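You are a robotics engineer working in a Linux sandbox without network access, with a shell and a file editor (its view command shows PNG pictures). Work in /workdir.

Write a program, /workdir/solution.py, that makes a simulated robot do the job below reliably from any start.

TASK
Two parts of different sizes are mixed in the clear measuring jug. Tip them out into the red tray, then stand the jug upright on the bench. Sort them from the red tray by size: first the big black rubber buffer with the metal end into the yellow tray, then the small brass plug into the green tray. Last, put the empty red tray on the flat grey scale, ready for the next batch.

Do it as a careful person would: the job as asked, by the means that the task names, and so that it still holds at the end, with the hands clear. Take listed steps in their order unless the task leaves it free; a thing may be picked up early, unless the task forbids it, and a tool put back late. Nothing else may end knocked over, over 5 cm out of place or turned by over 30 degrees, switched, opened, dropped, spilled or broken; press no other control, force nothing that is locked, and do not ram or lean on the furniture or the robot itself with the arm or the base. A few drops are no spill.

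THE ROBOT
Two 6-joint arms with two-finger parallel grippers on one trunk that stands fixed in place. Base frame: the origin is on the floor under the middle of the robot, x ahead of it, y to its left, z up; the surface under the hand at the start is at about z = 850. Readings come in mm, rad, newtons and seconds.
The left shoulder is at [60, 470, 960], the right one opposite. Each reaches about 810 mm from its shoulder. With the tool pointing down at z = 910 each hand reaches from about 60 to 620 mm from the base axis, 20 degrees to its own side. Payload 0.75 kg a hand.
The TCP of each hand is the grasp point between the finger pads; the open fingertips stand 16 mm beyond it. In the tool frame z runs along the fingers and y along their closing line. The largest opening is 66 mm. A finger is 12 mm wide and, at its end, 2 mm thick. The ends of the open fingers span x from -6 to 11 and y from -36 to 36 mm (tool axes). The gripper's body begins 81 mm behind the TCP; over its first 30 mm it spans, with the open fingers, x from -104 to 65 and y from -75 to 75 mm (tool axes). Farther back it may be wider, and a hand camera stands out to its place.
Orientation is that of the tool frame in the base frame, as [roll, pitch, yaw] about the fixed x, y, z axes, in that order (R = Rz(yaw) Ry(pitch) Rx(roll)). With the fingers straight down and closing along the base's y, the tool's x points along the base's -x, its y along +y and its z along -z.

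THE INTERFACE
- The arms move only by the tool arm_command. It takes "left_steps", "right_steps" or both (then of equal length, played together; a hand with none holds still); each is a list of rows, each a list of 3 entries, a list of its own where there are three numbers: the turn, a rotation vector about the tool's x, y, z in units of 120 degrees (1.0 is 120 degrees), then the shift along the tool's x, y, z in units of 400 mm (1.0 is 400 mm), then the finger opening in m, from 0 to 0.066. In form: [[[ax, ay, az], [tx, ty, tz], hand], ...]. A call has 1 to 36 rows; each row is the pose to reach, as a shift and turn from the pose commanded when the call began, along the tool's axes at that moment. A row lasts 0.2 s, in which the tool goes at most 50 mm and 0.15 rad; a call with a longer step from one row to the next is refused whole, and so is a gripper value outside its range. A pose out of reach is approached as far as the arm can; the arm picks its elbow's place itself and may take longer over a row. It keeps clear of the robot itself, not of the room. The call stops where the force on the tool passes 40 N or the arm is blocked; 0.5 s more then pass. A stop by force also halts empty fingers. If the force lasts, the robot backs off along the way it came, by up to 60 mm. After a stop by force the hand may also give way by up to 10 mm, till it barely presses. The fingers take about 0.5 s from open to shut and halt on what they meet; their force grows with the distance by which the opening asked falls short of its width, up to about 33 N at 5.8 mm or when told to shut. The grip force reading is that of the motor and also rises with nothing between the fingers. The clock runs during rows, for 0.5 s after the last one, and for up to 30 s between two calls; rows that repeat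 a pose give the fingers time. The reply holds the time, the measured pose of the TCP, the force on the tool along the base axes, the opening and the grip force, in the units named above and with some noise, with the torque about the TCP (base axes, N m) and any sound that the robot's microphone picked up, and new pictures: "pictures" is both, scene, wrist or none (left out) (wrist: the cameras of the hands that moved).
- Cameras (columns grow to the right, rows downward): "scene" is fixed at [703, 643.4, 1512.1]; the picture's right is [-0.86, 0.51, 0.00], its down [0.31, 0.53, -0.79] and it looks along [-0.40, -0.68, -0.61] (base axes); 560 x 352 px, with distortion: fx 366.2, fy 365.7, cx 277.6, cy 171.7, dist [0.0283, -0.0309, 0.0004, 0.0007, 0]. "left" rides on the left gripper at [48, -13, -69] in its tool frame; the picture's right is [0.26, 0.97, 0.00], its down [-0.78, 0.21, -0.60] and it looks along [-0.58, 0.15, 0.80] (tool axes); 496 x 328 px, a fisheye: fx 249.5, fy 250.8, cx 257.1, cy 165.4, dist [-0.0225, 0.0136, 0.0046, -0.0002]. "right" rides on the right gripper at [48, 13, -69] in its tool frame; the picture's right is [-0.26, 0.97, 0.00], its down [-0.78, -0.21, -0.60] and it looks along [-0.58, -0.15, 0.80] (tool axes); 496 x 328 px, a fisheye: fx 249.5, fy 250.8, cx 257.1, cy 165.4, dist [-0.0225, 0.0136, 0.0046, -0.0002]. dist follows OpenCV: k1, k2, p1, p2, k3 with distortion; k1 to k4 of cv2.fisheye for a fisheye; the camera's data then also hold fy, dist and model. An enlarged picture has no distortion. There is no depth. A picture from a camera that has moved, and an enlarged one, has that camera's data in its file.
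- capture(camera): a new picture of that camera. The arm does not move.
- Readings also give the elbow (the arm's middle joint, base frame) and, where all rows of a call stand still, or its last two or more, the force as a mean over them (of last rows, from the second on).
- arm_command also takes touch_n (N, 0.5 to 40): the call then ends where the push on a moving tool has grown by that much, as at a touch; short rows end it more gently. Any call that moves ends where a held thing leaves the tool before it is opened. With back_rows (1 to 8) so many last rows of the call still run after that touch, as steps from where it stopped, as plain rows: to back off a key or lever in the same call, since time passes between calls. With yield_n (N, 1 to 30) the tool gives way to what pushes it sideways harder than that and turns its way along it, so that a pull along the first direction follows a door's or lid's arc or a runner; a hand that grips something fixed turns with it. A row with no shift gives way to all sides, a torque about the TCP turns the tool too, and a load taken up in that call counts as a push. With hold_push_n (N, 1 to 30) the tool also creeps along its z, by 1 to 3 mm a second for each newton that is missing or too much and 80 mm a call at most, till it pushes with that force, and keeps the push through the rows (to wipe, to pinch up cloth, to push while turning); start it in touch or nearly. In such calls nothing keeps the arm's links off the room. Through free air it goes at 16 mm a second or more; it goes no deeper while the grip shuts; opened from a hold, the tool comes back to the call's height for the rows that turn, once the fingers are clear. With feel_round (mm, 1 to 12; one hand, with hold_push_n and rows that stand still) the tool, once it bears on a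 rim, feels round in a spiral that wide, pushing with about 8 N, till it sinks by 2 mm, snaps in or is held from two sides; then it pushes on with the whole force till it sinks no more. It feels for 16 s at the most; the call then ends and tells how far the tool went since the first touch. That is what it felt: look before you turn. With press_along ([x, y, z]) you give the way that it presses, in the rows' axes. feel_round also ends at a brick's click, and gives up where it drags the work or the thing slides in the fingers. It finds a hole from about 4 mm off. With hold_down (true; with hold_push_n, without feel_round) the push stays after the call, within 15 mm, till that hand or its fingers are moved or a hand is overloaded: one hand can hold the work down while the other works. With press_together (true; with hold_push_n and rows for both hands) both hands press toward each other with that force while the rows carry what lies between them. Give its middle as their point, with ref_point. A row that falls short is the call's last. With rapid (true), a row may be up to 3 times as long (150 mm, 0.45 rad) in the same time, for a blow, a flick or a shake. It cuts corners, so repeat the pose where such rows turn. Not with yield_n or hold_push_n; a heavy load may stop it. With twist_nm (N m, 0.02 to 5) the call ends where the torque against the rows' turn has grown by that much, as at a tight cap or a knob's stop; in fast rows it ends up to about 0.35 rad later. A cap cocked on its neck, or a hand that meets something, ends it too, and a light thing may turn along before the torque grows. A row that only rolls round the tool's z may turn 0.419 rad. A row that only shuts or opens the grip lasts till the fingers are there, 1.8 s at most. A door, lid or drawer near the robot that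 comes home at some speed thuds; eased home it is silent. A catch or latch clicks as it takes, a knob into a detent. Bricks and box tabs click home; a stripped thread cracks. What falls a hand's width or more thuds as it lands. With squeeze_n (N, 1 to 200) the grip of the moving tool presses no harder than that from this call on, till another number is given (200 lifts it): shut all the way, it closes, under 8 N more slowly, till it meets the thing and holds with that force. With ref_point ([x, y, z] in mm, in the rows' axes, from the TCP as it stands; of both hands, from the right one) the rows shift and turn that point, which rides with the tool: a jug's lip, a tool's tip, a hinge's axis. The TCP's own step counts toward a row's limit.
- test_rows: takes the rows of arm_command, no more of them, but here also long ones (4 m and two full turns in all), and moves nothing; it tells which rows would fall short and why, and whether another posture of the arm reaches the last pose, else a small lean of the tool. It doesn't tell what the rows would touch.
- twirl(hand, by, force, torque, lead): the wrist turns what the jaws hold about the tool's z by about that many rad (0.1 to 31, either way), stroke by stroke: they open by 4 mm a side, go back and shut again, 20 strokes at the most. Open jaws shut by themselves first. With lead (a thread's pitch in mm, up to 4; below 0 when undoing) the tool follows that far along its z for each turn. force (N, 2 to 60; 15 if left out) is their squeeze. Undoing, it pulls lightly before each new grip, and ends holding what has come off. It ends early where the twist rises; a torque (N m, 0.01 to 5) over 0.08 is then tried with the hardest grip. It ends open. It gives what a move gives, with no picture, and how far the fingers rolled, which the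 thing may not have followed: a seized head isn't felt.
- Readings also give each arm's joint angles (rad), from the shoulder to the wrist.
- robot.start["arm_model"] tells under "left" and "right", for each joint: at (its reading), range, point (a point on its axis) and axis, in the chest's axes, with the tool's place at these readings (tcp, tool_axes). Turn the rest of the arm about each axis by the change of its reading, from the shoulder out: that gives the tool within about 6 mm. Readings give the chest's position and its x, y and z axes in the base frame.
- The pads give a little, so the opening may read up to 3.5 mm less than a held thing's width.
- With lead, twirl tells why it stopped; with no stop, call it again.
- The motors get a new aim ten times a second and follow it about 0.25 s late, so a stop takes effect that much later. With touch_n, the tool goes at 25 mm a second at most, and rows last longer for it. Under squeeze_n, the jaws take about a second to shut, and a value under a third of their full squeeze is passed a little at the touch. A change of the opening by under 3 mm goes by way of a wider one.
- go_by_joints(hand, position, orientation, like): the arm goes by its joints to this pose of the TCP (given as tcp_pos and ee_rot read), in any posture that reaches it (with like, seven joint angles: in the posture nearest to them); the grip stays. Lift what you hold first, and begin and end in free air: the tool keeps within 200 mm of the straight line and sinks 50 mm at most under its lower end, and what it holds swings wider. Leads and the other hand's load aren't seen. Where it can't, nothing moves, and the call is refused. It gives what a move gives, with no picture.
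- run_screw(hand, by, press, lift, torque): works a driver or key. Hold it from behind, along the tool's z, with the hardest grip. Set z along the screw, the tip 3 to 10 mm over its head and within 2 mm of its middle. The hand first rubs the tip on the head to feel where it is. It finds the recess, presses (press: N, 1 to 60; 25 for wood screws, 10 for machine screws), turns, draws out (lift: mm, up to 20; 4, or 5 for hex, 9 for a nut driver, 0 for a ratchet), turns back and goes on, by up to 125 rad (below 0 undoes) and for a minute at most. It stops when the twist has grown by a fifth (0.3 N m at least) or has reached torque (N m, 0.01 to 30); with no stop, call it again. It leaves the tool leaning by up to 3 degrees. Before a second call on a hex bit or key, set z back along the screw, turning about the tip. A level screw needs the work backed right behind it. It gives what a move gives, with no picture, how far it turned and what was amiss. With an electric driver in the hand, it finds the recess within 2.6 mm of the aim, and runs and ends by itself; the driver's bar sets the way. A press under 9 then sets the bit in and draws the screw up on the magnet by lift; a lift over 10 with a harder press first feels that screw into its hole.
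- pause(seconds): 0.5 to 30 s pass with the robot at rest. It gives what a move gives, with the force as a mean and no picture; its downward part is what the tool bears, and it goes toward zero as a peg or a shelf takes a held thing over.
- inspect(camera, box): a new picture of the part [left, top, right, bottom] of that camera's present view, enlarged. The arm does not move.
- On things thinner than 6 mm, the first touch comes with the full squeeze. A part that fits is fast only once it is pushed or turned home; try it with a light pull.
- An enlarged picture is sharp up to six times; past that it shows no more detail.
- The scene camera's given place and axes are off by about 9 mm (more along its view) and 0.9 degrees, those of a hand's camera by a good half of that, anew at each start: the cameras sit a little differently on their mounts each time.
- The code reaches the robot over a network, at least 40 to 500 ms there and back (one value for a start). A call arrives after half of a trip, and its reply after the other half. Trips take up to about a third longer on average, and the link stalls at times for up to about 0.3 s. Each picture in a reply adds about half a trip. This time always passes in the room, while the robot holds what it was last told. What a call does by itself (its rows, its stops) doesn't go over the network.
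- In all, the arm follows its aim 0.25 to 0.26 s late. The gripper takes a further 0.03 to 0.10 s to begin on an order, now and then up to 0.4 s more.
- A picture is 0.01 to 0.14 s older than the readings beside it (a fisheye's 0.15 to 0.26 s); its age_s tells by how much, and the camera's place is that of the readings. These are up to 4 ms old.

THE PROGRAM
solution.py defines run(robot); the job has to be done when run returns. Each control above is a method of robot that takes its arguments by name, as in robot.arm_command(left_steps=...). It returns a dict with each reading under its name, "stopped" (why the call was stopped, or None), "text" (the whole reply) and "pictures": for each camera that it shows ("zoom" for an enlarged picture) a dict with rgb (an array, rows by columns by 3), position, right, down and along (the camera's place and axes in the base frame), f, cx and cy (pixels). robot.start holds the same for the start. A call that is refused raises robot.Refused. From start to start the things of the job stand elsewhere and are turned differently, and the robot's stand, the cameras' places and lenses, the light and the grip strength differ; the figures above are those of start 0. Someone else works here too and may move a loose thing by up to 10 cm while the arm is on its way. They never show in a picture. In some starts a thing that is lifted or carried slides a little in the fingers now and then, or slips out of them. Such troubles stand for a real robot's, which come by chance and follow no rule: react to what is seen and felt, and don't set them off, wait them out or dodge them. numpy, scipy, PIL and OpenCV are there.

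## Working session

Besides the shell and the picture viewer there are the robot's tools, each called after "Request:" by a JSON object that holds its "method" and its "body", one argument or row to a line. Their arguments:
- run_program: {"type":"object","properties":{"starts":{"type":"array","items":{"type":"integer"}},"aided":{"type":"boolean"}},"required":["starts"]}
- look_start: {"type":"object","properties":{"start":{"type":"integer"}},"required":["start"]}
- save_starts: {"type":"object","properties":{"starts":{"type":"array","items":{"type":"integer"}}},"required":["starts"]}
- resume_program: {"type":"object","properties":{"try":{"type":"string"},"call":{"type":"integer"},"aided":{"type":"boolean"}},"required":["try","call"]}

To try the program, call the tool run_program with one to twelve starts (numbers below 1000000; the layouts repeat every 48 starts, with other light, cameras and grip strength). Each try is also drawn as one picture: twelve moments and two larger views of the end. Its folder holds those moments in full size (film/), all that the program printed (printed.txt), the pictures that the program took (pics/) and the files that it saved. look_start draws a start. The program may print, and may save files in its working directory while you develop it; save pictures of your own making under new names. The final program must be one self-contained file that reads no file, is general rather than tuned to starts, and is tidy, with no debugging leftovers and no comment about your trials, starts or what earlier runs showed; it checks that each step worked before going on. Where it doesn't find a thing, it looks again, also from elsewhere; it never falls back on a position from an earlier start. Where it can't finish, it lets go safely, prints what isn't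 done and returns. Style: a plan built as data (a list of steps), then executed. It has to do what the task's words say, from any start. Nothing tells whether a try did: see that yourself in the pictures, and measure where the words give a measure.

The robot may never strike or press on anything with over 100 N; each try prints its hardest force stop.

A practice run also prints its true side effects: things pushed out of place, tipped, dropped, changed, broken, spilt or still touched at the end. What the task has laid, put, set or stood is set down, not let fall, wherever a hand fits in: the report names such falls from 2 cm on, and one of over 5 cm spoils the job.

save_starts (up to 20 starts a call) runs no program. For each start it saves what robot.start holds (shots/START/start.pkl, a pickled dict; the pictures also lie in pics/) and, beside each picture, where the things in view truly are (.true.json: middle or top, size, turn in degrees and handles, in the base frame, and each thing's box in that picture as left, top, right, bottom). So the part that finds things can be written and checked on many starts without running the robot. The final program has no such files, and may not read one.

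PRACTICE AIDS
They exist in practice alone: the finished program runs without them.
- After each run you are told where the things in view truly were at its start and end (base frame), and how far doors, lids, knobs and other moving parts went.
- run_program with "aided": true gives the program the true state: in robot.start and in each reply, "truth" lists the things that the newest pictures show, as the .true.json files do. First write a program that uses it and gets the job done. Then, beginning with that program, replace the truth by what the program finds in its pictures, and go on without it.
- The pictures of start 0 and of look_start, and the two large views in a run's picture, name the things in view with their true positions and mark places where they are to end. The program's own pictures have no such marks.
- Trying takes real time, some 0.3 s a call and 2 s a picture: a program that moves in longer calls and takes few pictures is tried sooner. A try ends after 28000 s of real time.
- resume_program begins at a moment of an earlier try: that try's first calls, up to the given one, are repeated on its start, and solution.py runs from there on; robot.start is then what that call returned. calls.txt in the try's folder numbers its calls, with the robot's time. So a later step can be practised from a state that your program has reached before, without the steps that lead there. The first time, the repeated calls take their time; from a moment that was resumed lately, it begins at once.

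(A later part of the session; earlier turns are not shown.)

Request:
{"method": "run_program", "body": {
  "starts": [2131,2144,2157,2170,2183,2196,2209,2222,2235,2248],
  "aided": true
}}

```text
start 2131: the program ran to its end; ended at 557 s after 215 calls; force stops 2, the hardest at 47 N; side effects: none; picture: runs/019_start2131/film.png
truly, at the start (base frame, mm): measuring jug middle [320.0, 201.0, 922.0], turned -90.0 degrees; parts tray middle [270.0, -27.0, 867.0], turned -66.0 degrees; packing top top [600.0, 95.0, 850.0], turned -90.0 degrees; rubber buffer middle [320.0, 196.0, 879.0], turned -90.0 degrees; parts tray middle [509.0, 181.0, 867.0], turned -16.0 degrees; brass plug middle [320.0, 236.0, 869.0], turned -90.0 degrees; parts tray middle [491.0, -44.0, 867.0], turned -85.0 degrees; flat scale pan top [378.0, -234.0, 868.0], turned -90.0 degrees; flat scale middle [360.0, -234.0, 859.0], turned -90.0 degrees; flat scale tare button middle [274.0, -289.0, 869.0], slid to -0.0 (shut 0.0, open 2.0)
truly, at the end (base frame, mm): measuring jug middle [336.0, 350.0, 922.0], turned -94.0 degrees; parts tray middle [282.0, -72.0, 878.0], turned -66.0 degrees; packing top top [600.0, 95.0, 850.0], turned -90.0 degrees; rubber buffer middle [509.0, 179.0, 874.0], turned -123.0 degrees; parts tray middle [505.0, 184.0, 867.0], turned -16.0 degrees; brass plug middle [491.0, -44.0, 869.0], turned 175.0 degrees; parts tray middle [491.0, -44.0, 867.0], turned -85.0 degrees; flat scale pan top [374.0, -239.0, 868.0], turned -93.0 degrees; emergency stop button middle [490.0, -475.0, 920.0], slid to 0.0 (shut 0.0, open 8.0); flat scale tare button middle [268.0, -288.0, 869.0], slid to -0.0 (shut 0.0, open 2.0); reset button middle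 [490.0, -543.0, 901.0], slid to -0.0 (shut 0.0, open 4.0); stop button middle [490.0, -611.0, 901.0], slid to -0.0 (shut 0.0, open 4.0); flat scale middle [356.0, -238.0, 859.0], turned -93.0 degrees; main switch middle [560.0, -475.0, 908.0], turned to 90.0 degrees (shut 0.0, open 90.0); roller direction switch middle [560.0, -543.0, 907.0], turned to 90.0 degrees (shut 0.0, open 90.0); start button middle [490.0, -679.0, 901.0], slid to -0.0 (shut 0.0, open 4.0)
truly, parts that move: flat scale tare button slides from 0 (shut) to 2 (open) mm: -0 at the start, -0 to -0 on the way, -0 at the end; emergency stop button slides from 0 (shut) to 8 (open) mm: 0 at the start, 0 to 0 on the way, 0 at the end; reset button slides from 0 (shut) to 4 (open) mm: -0 at the start, -0 to -0 on the way, -0 at the end; stop button slides from 0 (shut) to 4 (open) mm: -0 at the start, -0 to -0 on the way, -0 at the end; main switch turns from 0 (shut) to 90 (open) degrees: 90 at the start, 90 to 90 on the way, 90 at the end; roller direction switch turns from 0 (shut) to 90 (open) degrees: 90 at the start, 90 to 90 on the way, 90 at the end; start button slides from 0 (shut) to 4 (open) mm: -0 at the start, -0 to -0 on the way, -0 at the end; spray bottle trigger turns from 0 (shut) to 20 (open) degrees: -0 at the start, -0 to -0 on the way, -0 at the end
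Could not put the plug into the green tray: it slipped from the right hand.
Could not put the red tray on the scale: it slipped from the right hand.
Could not put the red tray on the scale: the right arm met something.
Could not put the red tray on the scale: the right arm met something.
Could not put the red tray on the scale: the red tray is no longer where it was.
Could not put the red tray on the scale: the red tray is no longer where it was.
Could not put the red tray on the scale: the red tray is no longer where it was.
Could not put the red tray on the scale: the red tray is no longer where it was.
Not done: put the red tray on the scale; take the hands clear.

start 2144: the program ran to its end; ended at 348 s after 138 calls; force stops 0; side effects: none; picture: runs/019_start2144/film.png
truly, at the start (base frame, mm): measuring jug middle [351.0, 185.0, 922.0], turned -90.0 degrees; parts tray middle [313.0, -18.0, 867.0], turned 33.0 degrees; packing top top [600.0, 45.0, 850.0], turned -90.0 degrees; rubber buffer middle [351.0, 180.0, 879.0], turned -90.0 degrees; parts tray middle [531.0, 162.0, 867.0], turned 126.0 degrees; brass plug middle [351.0, 220.0, 869.0], turned -90.0 degrees; parts tray middle [561.0, -30.0, 867.0], turned 171.0 degrees; flat scale pan top [409.0, -250.0, 868.0], turned -90.0 degrees; flat scale middle [391.0, -250.0, 859.0], turned -90.0 degrees; flat scale tare button middle [305.0, -305.0, 869.0], slid to -0.0 (shut 0.0, open 2.0); microfibre cloth middle [516.0, 444.0, 862.0]
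truly, at the end (base frame, mm): measuring jug middle [375.0, 336.0, 922.0], turned -91.0 degrees; parts tray middle [411.0, -250.0, 885.0], turned -90.0 degrees; packing top top [600.0, 45.0, 850.0], turned -90.0 degrees; rubber buffer middle [533.0, 160.0, 874.0], turned 117.0 degrees; parts tray middle [531.0, 162.0, 867.0], turned 126.0 degrees; brass plug middle [530.0, -30.0, 867.0], turned -133.0 degrees; parts tray middle [561.0, -30.0, 867.0], turned 171.0 degrees; flat scale pan top [409.0, -250.0, 868.0], turned -90.0 degrees; emergency stop button middle [490.0, -525.0, 920.0], slid to 0.0 (shut 0.0, open 8.0); flat scale tare button middle [305.0, -305.0, 869.0], slid to -0.0 (shut 0.0, open 2.0); reset button middle [490.0, -593.0, 901.0], slid to -0.0 (shut 0.0, open 4.0); main switch middle [560.0, -525.0, 908.0], turned to 90.0 degrees (shut 0.0, open 90.0); flat scale middle [391.0, -250.0, 859.0], turned -90.0 degrees; roller direction switch middle [560.0, -593.0, 907.0], turned to 90.0 degrees (shut 0.0, open 90.0); mode switch middle [560.0, -661.0, 907.0], turned to 0.0 degrees (shut 0.0, open 90.0)
truly, parts that move: flat scale tare button slides from 0 (shut) to 2 (open) mm: -0 at the start, -0 to -0 on the way, -0 at the end; emergency stop button slides from 0 (shut) to 8 (open) mm: 0 at the start, 0 to 0 on the way, 0 at the end; reset button slides from 0 (shut) to 4 (open) mm: -0 at the start, -0 to -0 on the way, -0 at the end; main switch turns from 0 (shut) to 90 (open) degrees: 90 at the start, 90 to 90 on the way, 90 at the end; stop button slides from 0 (shut) to 4 (open) mm: -0 at the start, -0 to -0 on the way, -0 at the end; roller direction switch turns from 0 (shut) to 90 (open) degrees: 90 at the start, 90 to 90 on the way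, 90 at the end; start button slides from 0 (shut) to 4 (open) mm: -0 at the start, -0 to -0 on the way, -0 at the end; mode switch turns from 0 (shut) to 90 (open) degrees: 0 at the start, 0 to 0 on the way, 0 at the end
Done.

start 2157: the program ran to its end; ended at 401 s after 153 calls; force stops 0; side effects: none; picture: runs/019_start2157/film.png
truly, at the start (base frame, mm): measuring jug middle [401.0, 285.0, 922.0], turned -90.0 degrees; parts tray middle [378.0, 38.0, 867.0], turned -15.0 degrees; packing top top [650.0, 145.0, 850.0], turned -90.0 degrees; rubber buffer middle [401.0, 280.0, 879.0], turned -90.0 degrees; parts tray middle [603.0, 207.0, 867.0], turned -7.0 degrees; brass plug middle [401.0, 320.0, 869.0], turned -90.0 degrees; parts tray middle [591.0, 27.0, 867.0], turned 169.0 degrees; flat scale pan top [459.0, -150.0, 868.0], turned -90.0 degrees; flat scale tare button middle [355.0, -205.0, 869.0], slid to -0.0 (shut 0.0, open 2.0); flat scale middle [441.0, -150.0, 859.0], turned -90.0 degrees
truly, at the end (base frame, mm): measuring jug middle [417.0, 438.0, 922.0], turned -93.0 degrees; parts tray middle [460.0, -147.0, 885.0], turned -90.0 degrees; packing top top [650.0, 145.0, 850.0], turned -90.0 degrees; rubber buffer middle [618.0, 199.0, 874.0], turned 71.0 degrees; parts tray middle [604.0, 206.0, 867.0], turned -7.0 degrees; brass plug middle [557.0, 26.0, 869.0], turned 16.0 degrees; parts tray middle [591.0, 27.0, 867.0], turned 169.0 degrees; flat scale pan top [459.0, -150.0, 868.0], turned -90.0 degrees; emergency stop button middle [540.0, -425.0, 920.0], slid to 0.0 (shut 0.0, open 8.0); reset button middle [540.0, -493.0, 901.0], slid to -0.0 (shut 0.0, open 4.0); stop button middle [540.0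, -561.0, 901.0], slid to -0.0 (shut 0.0, open 4.0); flat scale tare button middle [355.0, -205.0, 869.0], slid to -0.0 (shut 0.0, open 2.0); start button middle [540.0, -629.0, 901.0], slid to -0.0 (shut 0.0, open 4.0); roller direction switch middle [610.0, -493.0, 907.0], turned to 90.0 degrees (shut 0.0, open 90.0); main switch middle [610.0, -425.0, 908.0], turned to 90.0 degrees (shut 0.0, open 90.0); microfibre cloth middle [566.0, 544.0, 862.0]
truly, parts that move: flat scale tare button slides from 0 (shut) to 2 (open) mm: -0 at the start, -0 to -0 on the way, -0 at the end; emergency stop button slides from 0 (shut) to 8 (open) mm: 0 at the start, 0 to 0 on the way, 0 at the end; reset button slides from 0 (shut) to 4 (open) mm: -0 at the start, -0 to -0 on the way, -0 at the end; stop button slides from 0 (shut) to 4 (open) mm: -0 at the start, -0 to -0 on the way, -0 at the end; start button slides from 0 (shut) to 4 (open) mm: -0 at the start, -0 to -0 on the way, -0 at the end; roller direction switch turns from 0 (shut) to 90 (open) degrees: 90 at the start, 90 to 90 on the way, 90 at the end; main switch turns from 0 (shut) to 90 (open) degrees: 90 at the start, 90 to 90 on the way, 90 at the end; mode switch turns from 0 (shut) to 90 (open) degrees: 0 at the start, 0 to 0 on the way, 0 at the end
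Done.

start 2170: the program ran to its end; ended at 375 s after 140 calls; force stops 0; side effects: none; picture: runs/019_start2170/film.png
truly, at the start (base frame, mm): measuring jug middle [320.0, 224.0, 922.0], turned -90.0 degrees; parts tray middle [363.0, 1.0, 867.0], turned -6.0 degrees; packing top top [600.0, 45.0, 850.0], turned -90.0 degrees; rubber buffer middle [320.0, 219.0, 879.0], turned -90.0 degrees; parts tray middle [515.0, 189.0, 867.0], turned 144.0 degrees; brass plug middle [320.0, 259.0, 869.0], turned -90.0 degrees; parts tray middle [562.0, -15.0, 867.0], turned 177.0 degrees; flat scale pan top [378.0, -211.0, 868.0], turned -90.0 degrees; flat scale middle [360.0, -211.0, 859.0], turned -90.0 degrees; flat scale tare button middle [274.0, -266.0, 869.0], slid to -0.0 (shut 0.0, open 2.0); microfibre cloth middle [516.0, 444.0, 862.0]
truly, at the end (base frame, mm): measuring jug middle [335.0, 376.0, 922.0], turned -91.0 degrees; parts tray middle [377.0, -210.0, 885.0], turned -89.0 degrees; packing top top [600.0, 45.0, 850.0], turned -90.0 degrees; rubber buffer middle [496.0, 181.0, 874.0], turned 98.0 degrees; parts tray middle [515.0, 189.0, 867.0], turned 144.0 degrees; brass plug middle [540.0, -4.0, 867.0], turned -8.0 degrees; parts tray middle [561.0, -15.0, 867.0], turned 177.0 degrees; flat scale pan top [378.0, -211.0, 868.0], turned -90.0 degrees; spray bottle trigger middle [498.0, 614.0, 1075.0], turned to -0.0 degrees (shut 0.0, open 20.0); sponge middle [290.0, 589.0, 866.0]; emergency stop button middle [490.0, -525.0, 920.0], slid to 0.0 (shut 0.0, open 8.0); spray bottle middle [510.0, 580.0, 985.0], turned -70.0 degrees; reset button middle [490.0, -593.0, 901.0], slid to -0.0 (shut 0.0, open 4.0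); flat scale tare button middle [274.0, -266.0, 869.0], slid to -0.0 (shut 0.0, open 2.0); main switch middle [560.0, -525.0, 908.0], turned to 90.0 degrees (shut 0.0, open 90.0); stop button middle [490.0, -661.0, 901.0], slid to -0.0 (shut 0.0, open 4.0)
truly, parts that move: flat scale tare button slides from 0 (shut) to 2 (open) mm: -0 at the start, -0 to -0 on the way, -0 at the end; emergency stop button slides from 0 (shut) to 8 (open) mm: 0 at the start, 0 to 0 on the way, 0 at the end; main switch turns from 0 (shut) to 90 (open) degrees: 90 at the start, 90 to 90 on the way, 90 at the end; stop button slides from 0 (shut) to 4 (open) mm: -0 at the start, -0 to -0 on the way, -0 at the end; mode switch turns from 0 (shut) to 90 (open) degrees: 0 at the start, 0 to 0 on the way, 0 at the end; clamp switch turns from 0 (shut) to 90 (open) degrees: 0 at the start, 0 to 0 on the way, 0 at the end; reset button slides from 0 (shut) to 4 (open) mm: -0 at the start, -0 to -0 on the way, -0 at the end; roller direction switch turns from 0 (shut) to 90 (open) degrees: 90 at the start, 90 to 90 on the way, 90 at the end
Done.

start 2183: the program ran to its end; ended at 358 s after 139 calls; force stops 0; side effects: none; picture: runs/019_start2183/film.png
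truly, at the start (base frame, mm): measuring jug middle [408.0, 185.0, 922.0], turned -90.0 degrees; parts tray middle [383.0, -38.0, 867.0], turned -88.0 degrees; packing top top [650.0, 45.0, 850.0], turned -90.0 degrees; rubber buffer middle [408.0, 180.0, 879.0], turned -90.0 degrees; parts tray middle [607.0, 151.0, 867.0], turned 167.0 degrees; brass plug middle [408.0, 220.0, 869.0], turned -90.0 degrees; parts tray middle [628.0, -48.0, 867.0], turned 99.0 degrees; flat scale pan top [466.0, -250.0, 868.0], turned -90.0 degrees; flat scale tare button middle [362.0, -305.0, 869.0], slid to -0.0 (shut 0.0, open 2.0); flat scale middle [448.0, -250.0, 859.0], turned -90.0 degrees
truly, at the end (base frame, mm): measuring jug middle [432.0, 331.0, 922.0], turned -96.0 degrees; parts tray middle [467.0, -251.0, 885.0], turned -90.0 degrees; packing top top [650.0, 45.0, 850.0], turned -90.0 degrees; rubber buffer middle [608.0, 150.0, 873.0], turned 147.0 degrees; parts tray middle [607.0, 151.0, 867.0], turned 167.0 degrees; brass plug middle [616.0, -74.0, 869.0], turned -173.0 degrees; parts tray middle [628.0, -48.0, 867.0], turned 99.0 degrees; flat scale pan top [466.0, -250.0, 868.0], turned -90.0 degrees; sponge middle [378.0, 550.0, 866.0]; flat scale tare button middle [362.0, -305.0, 869.0], slid to -0.0 (shut 0.0, open 2.0); emergency stop button middle [540.0, -525.0, 920.0], slid to 0.0 (shut 0.0, open 8.0); spray bottle middle [560.0, 580.0, 985.0], turned -70.0 degrees; reset button middle [540.0, -593.0, 901.0], slid to -0.0 (shut 0.0, open 4.0); flat scale middle [448.0, -250.0, 859.0], turned -90.0 degrees; stop button middle [540.0, -661.0, 901.0], slid to -0.0 (shut 0.0, open 4.0); main switch middle [610.0, -525.0, 908.0], turned to 90.0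 degrees (shut 0.0, open 90.0)
truly, parts that move: flat scale tare button slides from 0 (shut) to 2 (open) mm: -0 at the start, -0 to -0 on the way, -0 at the end; emergency stop button slides from 0 (shut) to 8 (open) mm: 0 at the start, 0 to 0 on the way, 0 at the end; stop button slides from 0 (shut) to 4 (open) mm: -0 at the start, -0 to -0 on the way, -0 at the end; main switch turns from 0 (shut) to 90 (open) degrees: 90 at the start, 90 to 90 on the way, 90 at the end; start button slides from 0 (shut) to 4 (open) mm: -0 at the start, -0 to -0 on the way, -0 at the end; reset button slides from 0 (shut) to 4 (open) mm: -0 at the start, -0 to -0 on the way, -0 at the end; roller direction switch turns from 0 (shut) to 90 (open) degrees: 90 at the start, 90 to 90 on the way, 90 at the end; print button slides from 0 (shut) to 4 (open) mm: -0 at the start, -0 to -0 on the way, -0 at the end
Done.

start 2196: the program ran to its end; ended at 390 s after 139 calls; force stops 0; side effects: none; picture: runs/019_start2196/film.png
truly, at the start (base frame, mm): measuring jug middle [320.0, 124.0, 922.0], turned -90.0 degrees; parts tray middle [291.0, -111.0, 867.0], turned 155.0 degrees; packing top top [600.0, 45.0, 850.0], turned -90.0 degrees; rubber buffer middle [320.0, 119.0, 879.0], turned -90.0 degrees; parts tray middle [513.0, 48.0, 867.0], turned 13.0 degrees; brass plug middle [320.0, 159.0, 869.0], turned -90.0 degrees; parts tray middle [575.0, -112.0, 867.0], turned 1.0 degrees; flat scale pan top [378.0, -311.0, 868.0], turned -90.0 degrees; flat scale middle [360.0, -311.0, 859.0], turned -90.0 degrees; flat scale tare button middle [274.0, -366.0, 869.0], slid to -0.0 (shut 0.0, open 2.0)
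truly, at the end (base frame, mm): measuring jug middle [344.0, 271.0, 922.0], turned -91.0 degrees; parts tray middle [380.0, -310.0, 885.0], turned 90.0 degrees; packing top top [600.0, 45.0, 850.0], turned -90.0 degrees; rubber buffer middle [504.0, 55.0, 873.0], turned -103.0 degrees; parts tray middle [513.0, 48.0, 867.0], turned 13.0 degrees; brass plug middle [574.0, -86.0, 869.0], turned 73.0 degrees; parts tray middle [575.0, -112.0, 867.0], turned 1.0 degrees; flat scale pan top [378.0, -311.0, 868.0], turned -90.0 degrees; sponge middle [290.0, 489.0, 866.0]; flat scale tare button middle [274.0, -366.0, 869.0], slid to -0.0 (shut 0.0, open 2.0); emergency stop button middle [490.0, -525.0, 920.0], slid to 0.0 (shut 0.0, open 8.0); flat scale middle [360.0, -311.0, 859.0], turned -90.0 degrees; reset button middle [490.0, -593.0, 901.0], slid to -0.0 (shut 0.0, open 4.0); microfibre cloth middle [515.0, 444.0, 862.0]; main switch middle [560.0, -525.0, 908.0], turned to 90.0 degrees (shut 0.0, open 90.0); stop button middle [490.0, -661.0, 901.0], slid to -0.0 (shut 0.0, open 4.0)
truly, parts that move: flat scale tare button slides from 0 (shut) to 2 (open) mm: -0 at the start, -0 to -0 on the way, -0 at the end; emergency stop button slides from 0 (shut) to 8 (open) mm: 0 at the start, 0 to 0 on the way, 0 at the end; reset button slides from 0 (shut) to 4 (open) mm: -0 at the start, -0 to -0 on the way, -0 at the end; main switch turns from 0 (shut) to 90 (open) degrees: 90 at the start, 90 to 90 on the way, 90 at the end; stop button slides from 0 (shut) to 4 (open) mm: -0 at the start, -0 to -0 on the way, -0 at the end; roller direction switch turns from 0 (shut) to 90 (open) degrees: 90 at the start, 90 to 90 on the way, 90 at the end; start button slides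 from 0 (shut) to 4 (open) mm: -0 at the start, -0 to -0 on the way, -0 at the end; mode switch turns from 0 (shut) to 90 (open) degrees: 0 at the start, 0 to 0 on the way, 0 at the end
Done.

start 2209: the program ran to its end; ended at 356 s after 139 calls; force stops 0; side effects: none; picture: runs/019_start2209/film.png
truly, at the start (base frame, mm): measuring jug middle [310.0, 285.0, 922.0], turned -90.0 degrees; parts tray middle [316.0, 26.0, 867.0], turned 170.0 degrees; packing top top [650.0, 145.0, 850.0], turned -90.0 degrees; rubber buffer middle [310.0, 280.0, 879.0], turned -90.0 degrees; parts tray middle [527.0, 261.0, 867.0], turned 99.0 degrees; brass plug middle [310.0, 320.0, 869.0], turned -90.0 degrees; parts tray middle [561.0, 22.0, 867.0], turned 101.0 degrees; flat scale pan top [368.0, -150.0, 868.0], turned -90.0 degrees; emergency stop button middle [540.0, -425.0, 920.0], slid to 0.0 (shut 0.0, open 8.0); reset button middle [540.0, -493.0, 901.0], slid to -0.0 (shut 0.0, open 4.0); stop button middle [540.0, -561.0, 901.0], slid to -0.0 (shut 0.0, open 4.0); start button middle [540.0, -629.0, 901.0], slid to -0.0 (shut 0.0, open 4.0); flat scale tare button middle [264.0, -205.0, 869.0], slid to -0.0 (shut 0.0, open 2.0); roller direction switch middle [610.0, -493.0, 907.0], turned to 90.0 degrees (shut 0.0, open 90.0); main switch middle [610.0, -425.0, 908.0], turned to 90.0 degrees (shut 0.0, open 90.0); mode switch middle [610.0, -561.0, 907.0], turned to 0.0 degrees (shut 0.0, open 90.0)
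truly, at the end (base frame, mm): measuring jug middle [326.0, 438.0, 922.0], turned -93.0 degrees; parts tray middle [369.0, -150.0, 885.0], turned 90.0 degrees; packing top top [650.0, 145.0, 850.0], turned -90.0 degrees; rubber buffer middle [531.0, 259.0, 873.0], turned -174.0 degrees; parts tray middle [527.0, 262.0, 867.0], turned 99.0 degrees; brass plug middle [581.0, 4.0, 867.0], turned 172.0 degrees; parts tray middle [561.0, 22.0, 867.0], turned 101.0 degrees; flat scale pan top [368.0, -150.0, 868.0], turned -90.0 degrees; sponge middle [280.0, 650.0, 866.0]; emergency stop button middle [540.0, -425.0, 920.0], slid to 0.0 (shut 0.0, open 8.0); reset button middle [540.0, -493.0, 901.0], slid to -0.0 (shut 0.0, open 4.0); stop button middle [540.0, -561.0, 901.0], slid to -0.0 (shut 0.0, open 4.0); flat scale tare button middle [264.0, -205.0, 869.0], slid to -0.0 (shut 0.0, open 2.0); start button middle [540.0, -629.0, 901.0], slid to -0.0 (shut 0.0, open 4.0); roller direction switch middle [610.0, -493.0, 907.0], turned to 90.0 degrees (shut 0.0, open 90.0); main switch middle [610.0, -425.0, 908.0], turned to 90.0 degrees (shut 0.0, open 90.0)
truly, parts that move: emergency stop button slides from 0 (shut) to 8 (open) mm: 0 at the start, 0 to 0 on the way, 0 at the end; reset button slides from 0 (shut) to 4 (open) mm: -0 at the start, -0 to -0 on the way, -0 at the end; stop button slides from 0 (shut) to 4 (open) mm: -0 at the start, -0 to -0 on the way, -0 at the end; start button slides from 0 (shut) to 4 (open) mm: -0 at the start, -0 to -0 on the way, -0 at the end; flat scale tare button slides from 0 (shut) to 2 (open) mm: -0 at the start, -0 to -0 on the way, -0 at the end; roller direction switch turns from 0 (shut) to 90 (open) degrees: 90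 at the start, 90 to 90 on the way, 90 at the end; main switch turns from 0 (shut) to 90 (open) degrees: 90 at the start, 90 to 90 on the way, 90 at the end; mode switch turns from 0 (shut) to 90 (open) degrees: 0 at the start, 0 to 0 on the way, 0 at the end
Done.

start 2222: the program ran to its end; ended at 408 s after 169 calls; force stops 0; side effects: none; picture: runs/019_start2222/film.png
truly, at the start (base frame, mm): measuring jug middle [373.0, 235.0, 922.0], turned -90.0 degrees; parts tray middle [308.0, 3.0, 867.0], turned -156.0 degrees; packing top top [600.0, 95.0, 850.0], turned -90.0 degrees; rubber buffer middle [373.0, 230.0, 879.0], turned -90.0 degrees; parts tray middle [570.0, 212.0, 867.0], turned 173.0 degrees; brass plug middle [373.0, 270.0, 869.0], turned -90.0 degrees; parts tray middle [583.0, 0.0, 867.0], turned -90.0 degrees; flat scale pan top [431.0, -200.0, 868.0], turned -90.0 degrees; emergency stop button middle [490.0, -475.0, 920.0], slid to 0.0 (shut 0.0, open 8.0); reset button middle [490.0, -543.0, 901.0], slid to -0.0 (shut 0.0, open 4.0); stop button middle [490.0, -611.0, 901.0], slid to -0.0 (shut 0.0, open 4.0); main switch middle [560.0, -475.0, 908.0], turned to 90.0 degrees (shut 0.0, open 90.0); flat scale tare button middle [327.0, -255.0, 869.0], slid to -0.0 (shut 0.0, open 2.0); roller direction switch middle [560.0, -543.0, 907.0], turned to 90.0 degrees (shut 0.0, open 90.0); start button middle [490.0, -679.0, 901.0], slid to -0.0 (shut 0.0, open 4.0); mode switch middle [560.0, -611.0, 907.0], turned to 0.0 degrees (shut 0.0, open 90.0)
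truly, at the end (base frame, mm): measuring jug middle [394.0, 383.0, 922.0], turned -94.0 degrees; parts tray middle [437.0, -197.0, 885.0], turned 89.0 degrees; packing top top [600.0, 95.0, 850.0], turned -90.0 degrees; rubber buffer middle [568.0, 213.0, 874.0], turned -26.0 degrees; parts tray middle [566.0, 214.0, 867.0], turned 173.0 degrees; brass plug middle [598.0, 3.0, 867.0], turned 55.0 degrees; parts tray middle [583.0, 0.0, 867.0], turned -90.0 degrees; flat scale pan top [431.0, -200.0, 868.0], turned -90.0 degrees; emergency stop button middle [490.0, -475.0, 920.0], slid to 0.0 (shut 0.0, open 8.0); sponge middle [343.0, 600.0, 866.0]; reset button middle [490.0, -543.0, 901.0], slid to -0.0 (shut 0.0, open 4.0); flat scale tare button middle [327.0, -255.0, 869.0], slid to -0.0 (shut 0.0, open 2.0); stop button middle [490.0, -611.0, 901.0], slid to -0.0 (shut 0.0, open 4.0); main switch middle [560.0, -475.0, 908.0], turned to 90.0 degrees (shut 0.0, open 90.0); roller direction switch middle [560.0, -543.0, 907.0], turned to 90.0 degrees (shut 0.0, open 90.0); microfibre cloth middle [515.0, 494.0, 862.0]
truly, parts that move: emergency stop button slides from 0 (shut) to 8 (open) mm: 0 at the start, 0 to 0 on the way, 0 at the end; reset button slides from 0 (shut) to 4 (open) mm: -0 at the start, -0 to -0 on the way, -0 at the end; stop button slides from 0 (shut) to 4 (open) mm: -0 at the start, -0 to -0 on the way, -0 at the end; main switch turns from 0 (shut) to 90 (open) degrees: 90 at the start, 90 to 90 on the way, 90 at the end; flat scale tare button slides from 0 (shut) to 2 (open) mm: -0 at the start, -0 to -0 on the way, -0 at the end; roller direction switch turns from 0 (shut) to 90 (open) degrees: 90 at the start, 90 to 90 on the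 way, 90 at the end; start button slides from 0 (shut) to 4 (open) mm: -0 at the start, -0 to -0 on the way, -0 at the end; mode switch turns from 0 (shut) to 90 (open) degrees: 0 at the start, 0 to 0 on the way, 0 at the end
Done.

start 2235: the program ran to its end; ended at 409 s after 141 calls; force stops 0; side effects: none; picture: runs/019_start2235/film.png
truly, at the start (base frame, mm): measuring jug middle [288.0, 285.0, 922.0], turned -90.0 degrees; parts tray middle [308.0, 50.0, 867.0], turned -90.0 degrees; packing top top [600.0, 145.0, 850.0], turned -90.0 degrees; rubber buffer middle [288.0, 280.0, 879.0], turned -90.0 degrees; parts tray middle [492.0, 252.0, 867.0], turned 155.0 degrees; brass plug middle [288.0, 320.0, 869.0], turned -90.0 degrees; parts tray middle [551.0, 51.0, 867.0], turned -27.0 degrees; flat scale pan top [346.0, -150.0, 868.0], turned -90.0 degrees; emergency stop button middle [490.0, -425.0, 920.0], slid to 0.0 (shut 0.0, open 8.0); reset button middle [490.0, -493.0, 901.0], slid to -0.0 (shut 0.0, open 4.0); stop button middle [490.0, -561.0, 901.0], slid to -0.0 (shut 0.0, open 4.0); start button middle [490.0, -629.0, 901.0], slid to -0.0 (shut 0.0, open 4.0); roller direction switch middle [560.0, -493.0, 907.0], turned to 90.0 degrees (shut 0.0, open 90.0); main switch middle [560.0, -425.0, 908.0], turned to 90.0 degrees (shut 0.0, open 90.0); mode switch middle [560.0, -561.0, 907.0], turned to 0.0 degrees (shut 0.0, open 90.0); speed dial middle [490.0, -697.0, 906.0], turned to 45.0 degrees (shut 0.0, open 90.0)
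truly, at the end (base frame, mm): measuring jug middle [310.0, 404.0, 922.0], turned -89.0 degrees; parts tray middle [349.0, -150.0, 885.0], turned -90.0 degrees; packing top top [600.0, 145.0, 850.0], turned -90.0 degrees; rubber buffer middle [494.0, 251.0, 874.0], turned -116.0 degrees; parts tray middle [492.0, 252.0, 867.0], turned 155.0 degrees; brass plug middle [555.0, 48.0, 867.0], turned -159.0 degrees; parts tray middle [551.0, 51.0, 867.0], turned -27.0 degrees; flat scale pan top [346.0, -150.0, 868.0], turned -90.0 degrees; emergency stop button middle [490.0, -425.0, 920.0], slid to 0.0 (shut 0.0, open 8.0); reset button middle [490.0, -493.0, 901.0], slid to -0.0 (shut 0.0, open 4.0); stop button middle [490.0, -561.0, 901.0], slid to -0.0 (shut 0.0, open 4.0); start button middle [490.0, -629.0, 901.0], slid to -0.0 (shut 0.0, open 4.0); roller direction switch middle [560.0, -493.0, 907.0], turned to 90.0 degrees (shut 0.0, open 90.0); main switch middle [560.0, -425.0, 908.0], turned to 90.0 degrees (shut 0.0, open 90.0); mode switch middle [560.0, -561.0, 907.0], turned to 0.0 degrees (shut 0.0, open 90.0); microfibre cloth middle [515.0, 544.0, 862.0]
truly, parts that move: emergency stop button slides from 0 (shut) to 8 (open) mm: 0 at the start, 0 to 0 on the way, 0 at the end; reset button slides from 0 (shut) to 4 (open) mm: -0 at the start, -0 to -0 on the way, -0 at the end; stop button slides from 0 (shut) to 4 (open) mm: -0 at the start, -0 to -0 on the way, -0 at the end; start button slides from 0 (shut) to 4 (open) mm: -0 at the start, -0 to -0 on the way, -0 at the end; roller direction switch turns from 0 (shut) to 90 (open) degrees: 90 at the start, 90 to 90 on the way, 90 at the end; main switch turns from 0 (shut) to 90 (open) degrees: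 90 at the start, 90 to 90 on the way, 90 at the end; mode switch turns from 0 (shut) to 90 (open) degrees: 0 at the start, 0 to 0 on the way, 0 at the end; speed dial turns from 0 (shut) to 90 (open) degrees: 45 at the start, 45 to 45 on the way, 45 at the end
Done.

start 2248: the program ran to its end; ended at 342 s after 138 calls; force stops 0; side effects: none; picture: runs/019_start2248/film.png
truly, at the start (base frame, mm): measuring jug middle [320.0, 281.0, 922.0], turned -90.0 degrees; parts tray middle [281.0, 33.0, 867.0], turned 3.0 degrees; packing top top [600.0, 95.0, 850.0], turned -90.0 degrees; rubber buffer middle [320.0, 276.0, 879.0], turned -90.0 degrees; parts tray middle [487.0, 226.0, 867.0], turned 9.0 degrees; brass plug middle [320.0, 316.0, 869.0], turned -90.0 degrees; parts tray middle [499.0, 46.0, 867.0], turned 9.0 degrees; flat scale pan top [378.0, -154.0, 868.0], turned -90.0 degrees; flat scale middle [360.0, -154.0, 859.0], turned -90.0 degrees; flat scale tare button middle [274.0, -209.0, 869.0], slid to -0.0 (shut 0.0, open 2.0)
truly, at the end (base frame, mm): measuring jug middle [337.0, 431.0, 922.0], turned -93.0 degrees; parts tray middle [379.0, -153.0, 885.0], turned -90.0 degrees; packing top top [600.0, 95.0, 850.0], turned -90.0 degrees; rubber buffer middle [484.0, 222.0, 873.0], turned 180.0 degrees; parts tray middle [487.0, 226.0, 867.0], turned 9.0 degrees; brass plug middle [503.0, 30.0, 867.0], turned -10.0 degrees; parts tray middle [499.0, 46.0, 867.0], turned 9.0 degrees; flat scale pan top [378.0, -154.0, 868.0], turned -90.0 degrees; emergency stop button middle [490.0, -475.0, 920.0], slid to 0.0 (shut 0.0, open 8.0); reset button middle [490.0, -543.0, 901.0], slid to -0.0 (shut 0.0, open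 4.0); spray bottle middle [510.0, 630.0, 985.0], turned -70.0 degrees; stop button middle [490.0, -611.0, 901.0], slid to -0.0 (shut 0.0, open 4.0); main switch middle [560.0, -475.0, 908.0], turned to 90.0 degrees (shut 0.0, open 90.0); microfibre cloth middle [516.0, 494.0, 862.0]; roller direction switch middle [560.0, -543.0, 907.0], turned to 90.0 degrees (shut 0.0, open 90.0); start button middle [490.0, -679.0, 901.0], slid to -0.0 (shut 0.0, open 4.0)
truly, parts that move: flat scale tare button slides from 0 (shut) to 2 (open) mm: -0 at the start, -0 to -0 on the way, -0 at the end; emergency stop button slides from 0 (shut) to 8 (open) mm: 0 at the start, 0 to 0 on the way, 0 at the end; stop button slides from 0 (shut) to 4 (open) mm: -0 at the start, -0 to -0 on the way, -0 at the end; main switch turns from 0 (shut) to 90 (open) degrees: 90 at the start, 90 to 90 on the way, 90 at the end; roller direction switch turns from 0 (shut) to 90 (open) degrees: 90 at the start, 90 to 90 on the way, 90 at the end; start button slides from 0 (shut) to 4 (open) mm: -0 at the start, -0 to -0 on the way, -0 at the end; mode switch turns from 0 (shut) to 90 (open) degrees: 0 at the start, 0 to 0 on the way, 0 at the end; speed dial turns from 0 (shut) to 90 (open) degrees: 45 at the start, 45 to 45 on the way, 45 at the end
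Done.
```

```bash
cd /workdir; sed -n '/put_on_scale/,$p' runs/019_start2131/notes.txt | cut -c1-170; cd dev; python dg.py 019 | grep -v '^start' 
```

```text
[135] == put_on_scale red
[137] look right gr  red [279.6 -25.2 -66.3]
[137] spot_scale (0.78 [ 385.5 -235.5    0. ])
[138] refit_scale 0.90 [ 384.  -235.5    0. ]
[140] look right ry  red [279.6 -24.9 -66.3]
[140] plan_tray_move (right <[ -3.  -58.5  35.5] tilt180 yaw-0> 3)
[142] look right r  red [279.3 -24.8 -66.2]
[147] follow right touch err [ 0.5  0.  -1. ]
[148] close_in right err [ 1.2 -0.3  2.9] gap 2.30
[150] STOPPED stopped in row 9 (right hand): the held thing left the tool; the commanded pose is now the measured one
[150] TROUBLE in follow it slipped from the right hand
[150] FAILED it slipped from the right hand
[150] == g True
[154] let_go
[154] == put_on_scale red
[156] look right gry MOVED {'red': 50} red [292.6 -73.7 -63.6]
[156] spot_scale (0.73 [ 385.  -235.5    0. ])
[157] refit_scale 0.86 [ 384.  -235.5    0. ]
[159] look right ry  red [293.1 -74.1 -63.3]
[159] plan_tray_move (right <[ -3.  -58.5  35.5] tilt180 yaw-0> 3)
[161] look right gr  red [294.5 -63.1 -56.4]
[166] STOPPED stopped in row 2 (right hand): the force on the tool passed its limit at 47 N (the readings are from after the stop); the commanded pose is now the measured
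[166] TROUBLE in follow the right arm met something
[166] FAILED the right arm met something
[166] == g False
[170] let_go
[170] == put_on_scale red
[172] look right gr  red [289.5 -68.5 -63.4]
[172] spot_scale (0.68 [ 383.5 -237.5   -0. ])
[173] refit_scale 0.83 [ 382. -237.   -0.]
[175] look right gry  red [289.  -70.2 -63.5]
[175] plan_tray_move (right <[ -3.  -58.5  35.5] tilt180 yaw-0> 3)
[177] look right gr  red [292.7 -62.  -56.9]
[182] STOPPED stopped in row 3 (right hand): the force on the tool passed its limit at 46 N (the readings are from after the stop); the commanded pose is now the measured
[182] TROUBLE in follow the right arm met something
[182] FAILED the right arm met something
[182] == g False
[186] let_go
[186] == put_on_scale red
[188] look right gr  red [287.6 -69.4 -63.8]
[188] spot_scale (0.66 [ 381.5 -243.     6.2])
[189] refit_scale 0.83 [ 380.5 -239.5   -0. ]
[191] look right gry  red [288.6 -71.5 -63.7]
[191] plan_tray_move (right <[ -3.  -58.5  35.5] tilt180 yaw-0> 3)
[193] look right g  red [288.5 -71.6 -63.7]
[193] FAILED the red tray is no longer where it was
[193] == g False
[193] let_go
[193] == put_on_scale red
[195] look right gr  red [288.4 -71.5 -63.8]
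[195] spot_scale (0.66 [ 382. -241.   -0.])
[196] refit_scale 0.82 [ 380.5 -241.    -0. ]
[198] look right gry  red [288.6 -71.9 -63.7]
[198] plan_tray_move (right <[ -3.  -58.5  35.5] tilt180 yaw-0> 3)
[200] look right g  red [288.6 -71.9 -63.7]
[200] FAILED the red tray is no longer where it was
[200] == g False
[200] let_go
[200] == put_on_scale red
[202] look right gr  red [288.5 -71.9 -63.7]
[202] spot_scale (0.68 [ 382.  -244.     6.2])
[203] refit_scale 0.81 [ 380.  -241.    -0.1]
[205] look right gry  red [288.7 -72.3 -63.7]
[205] plan_tray_move (right <[ -3.  -58.5  35.5] tilt180 yaw-0> 3)
[207] look right g  red [288.6 -72.3 -63.7]
[207] FAILED the red tray is no longer where it was
[207] == g False
[207] let_go
[207] == put_on_scale red
[209] look right gr  red [288.5 -72.3 -63.7]
[209] spot_scale (0.67 [ 382.  -242.     6.2])
[210] refit_scale 0.81 [ 381. -240.   -0.]
[212] look right gry  red [288.6 -72.4 -63.7]
[212] plan_tray_move (right <[ -3.  -58.5  35.5] tilt180 yaw-0> 3)
[214] look right g  red [288.6 -72.5 -63.7]
[214] FAILED the red tray is no longer where it was
[214] == g False
[214] let_go
[214] == stand_clear
[215] cpu 214.79
      [104] STOP stopped in row 8 (right hand): the held thing left the tool; the comma
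      [104] FAIL it slipped from the right hand
      [150] STOP stopped in row 9 (right hand): the held thing left the tool; the comma
      [150] FAIL it slipped from the right hand
      [156] moved {'red': 50}
      [166] STOP stopped in row 2 (right hand): the force on the tool passed its limit 
      [166] FAIL the right arm met something
      [182] STOP stopped in row 3 (right hand): the force on the tool passed its limit 
      [182] FAIL the right arm met something
      [193] FAIL the red tray is no longer where it was
      [200] FAIL the red tray is no longer where it was
      [207] FAIL the red tray is no longer where it was
      [214] FAIL the red tray is no longer where it was
      [4] moved {'red': 12}
      [137] moved {'red': 250}
      [4] moved {'red': 21, 'green': 20, 'yellow': 18}
      [41] moved {'red': 23}
      [151] moved {'red': 225}
      [139] moved {'red': 210}
      [35] moved {'red': 12}
      [138] moved {'red': 243}
      [138] moved {'red': 220}
      [138] moved {'red': 182}
      [92] moved {'green': 54}
      [114] moved {'green': 51}
      [167] moved {'red': 246}
      [34] moved {'red': 32}
      [139] moved {'red': 239}
      [137] moved {'red': 208}
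```

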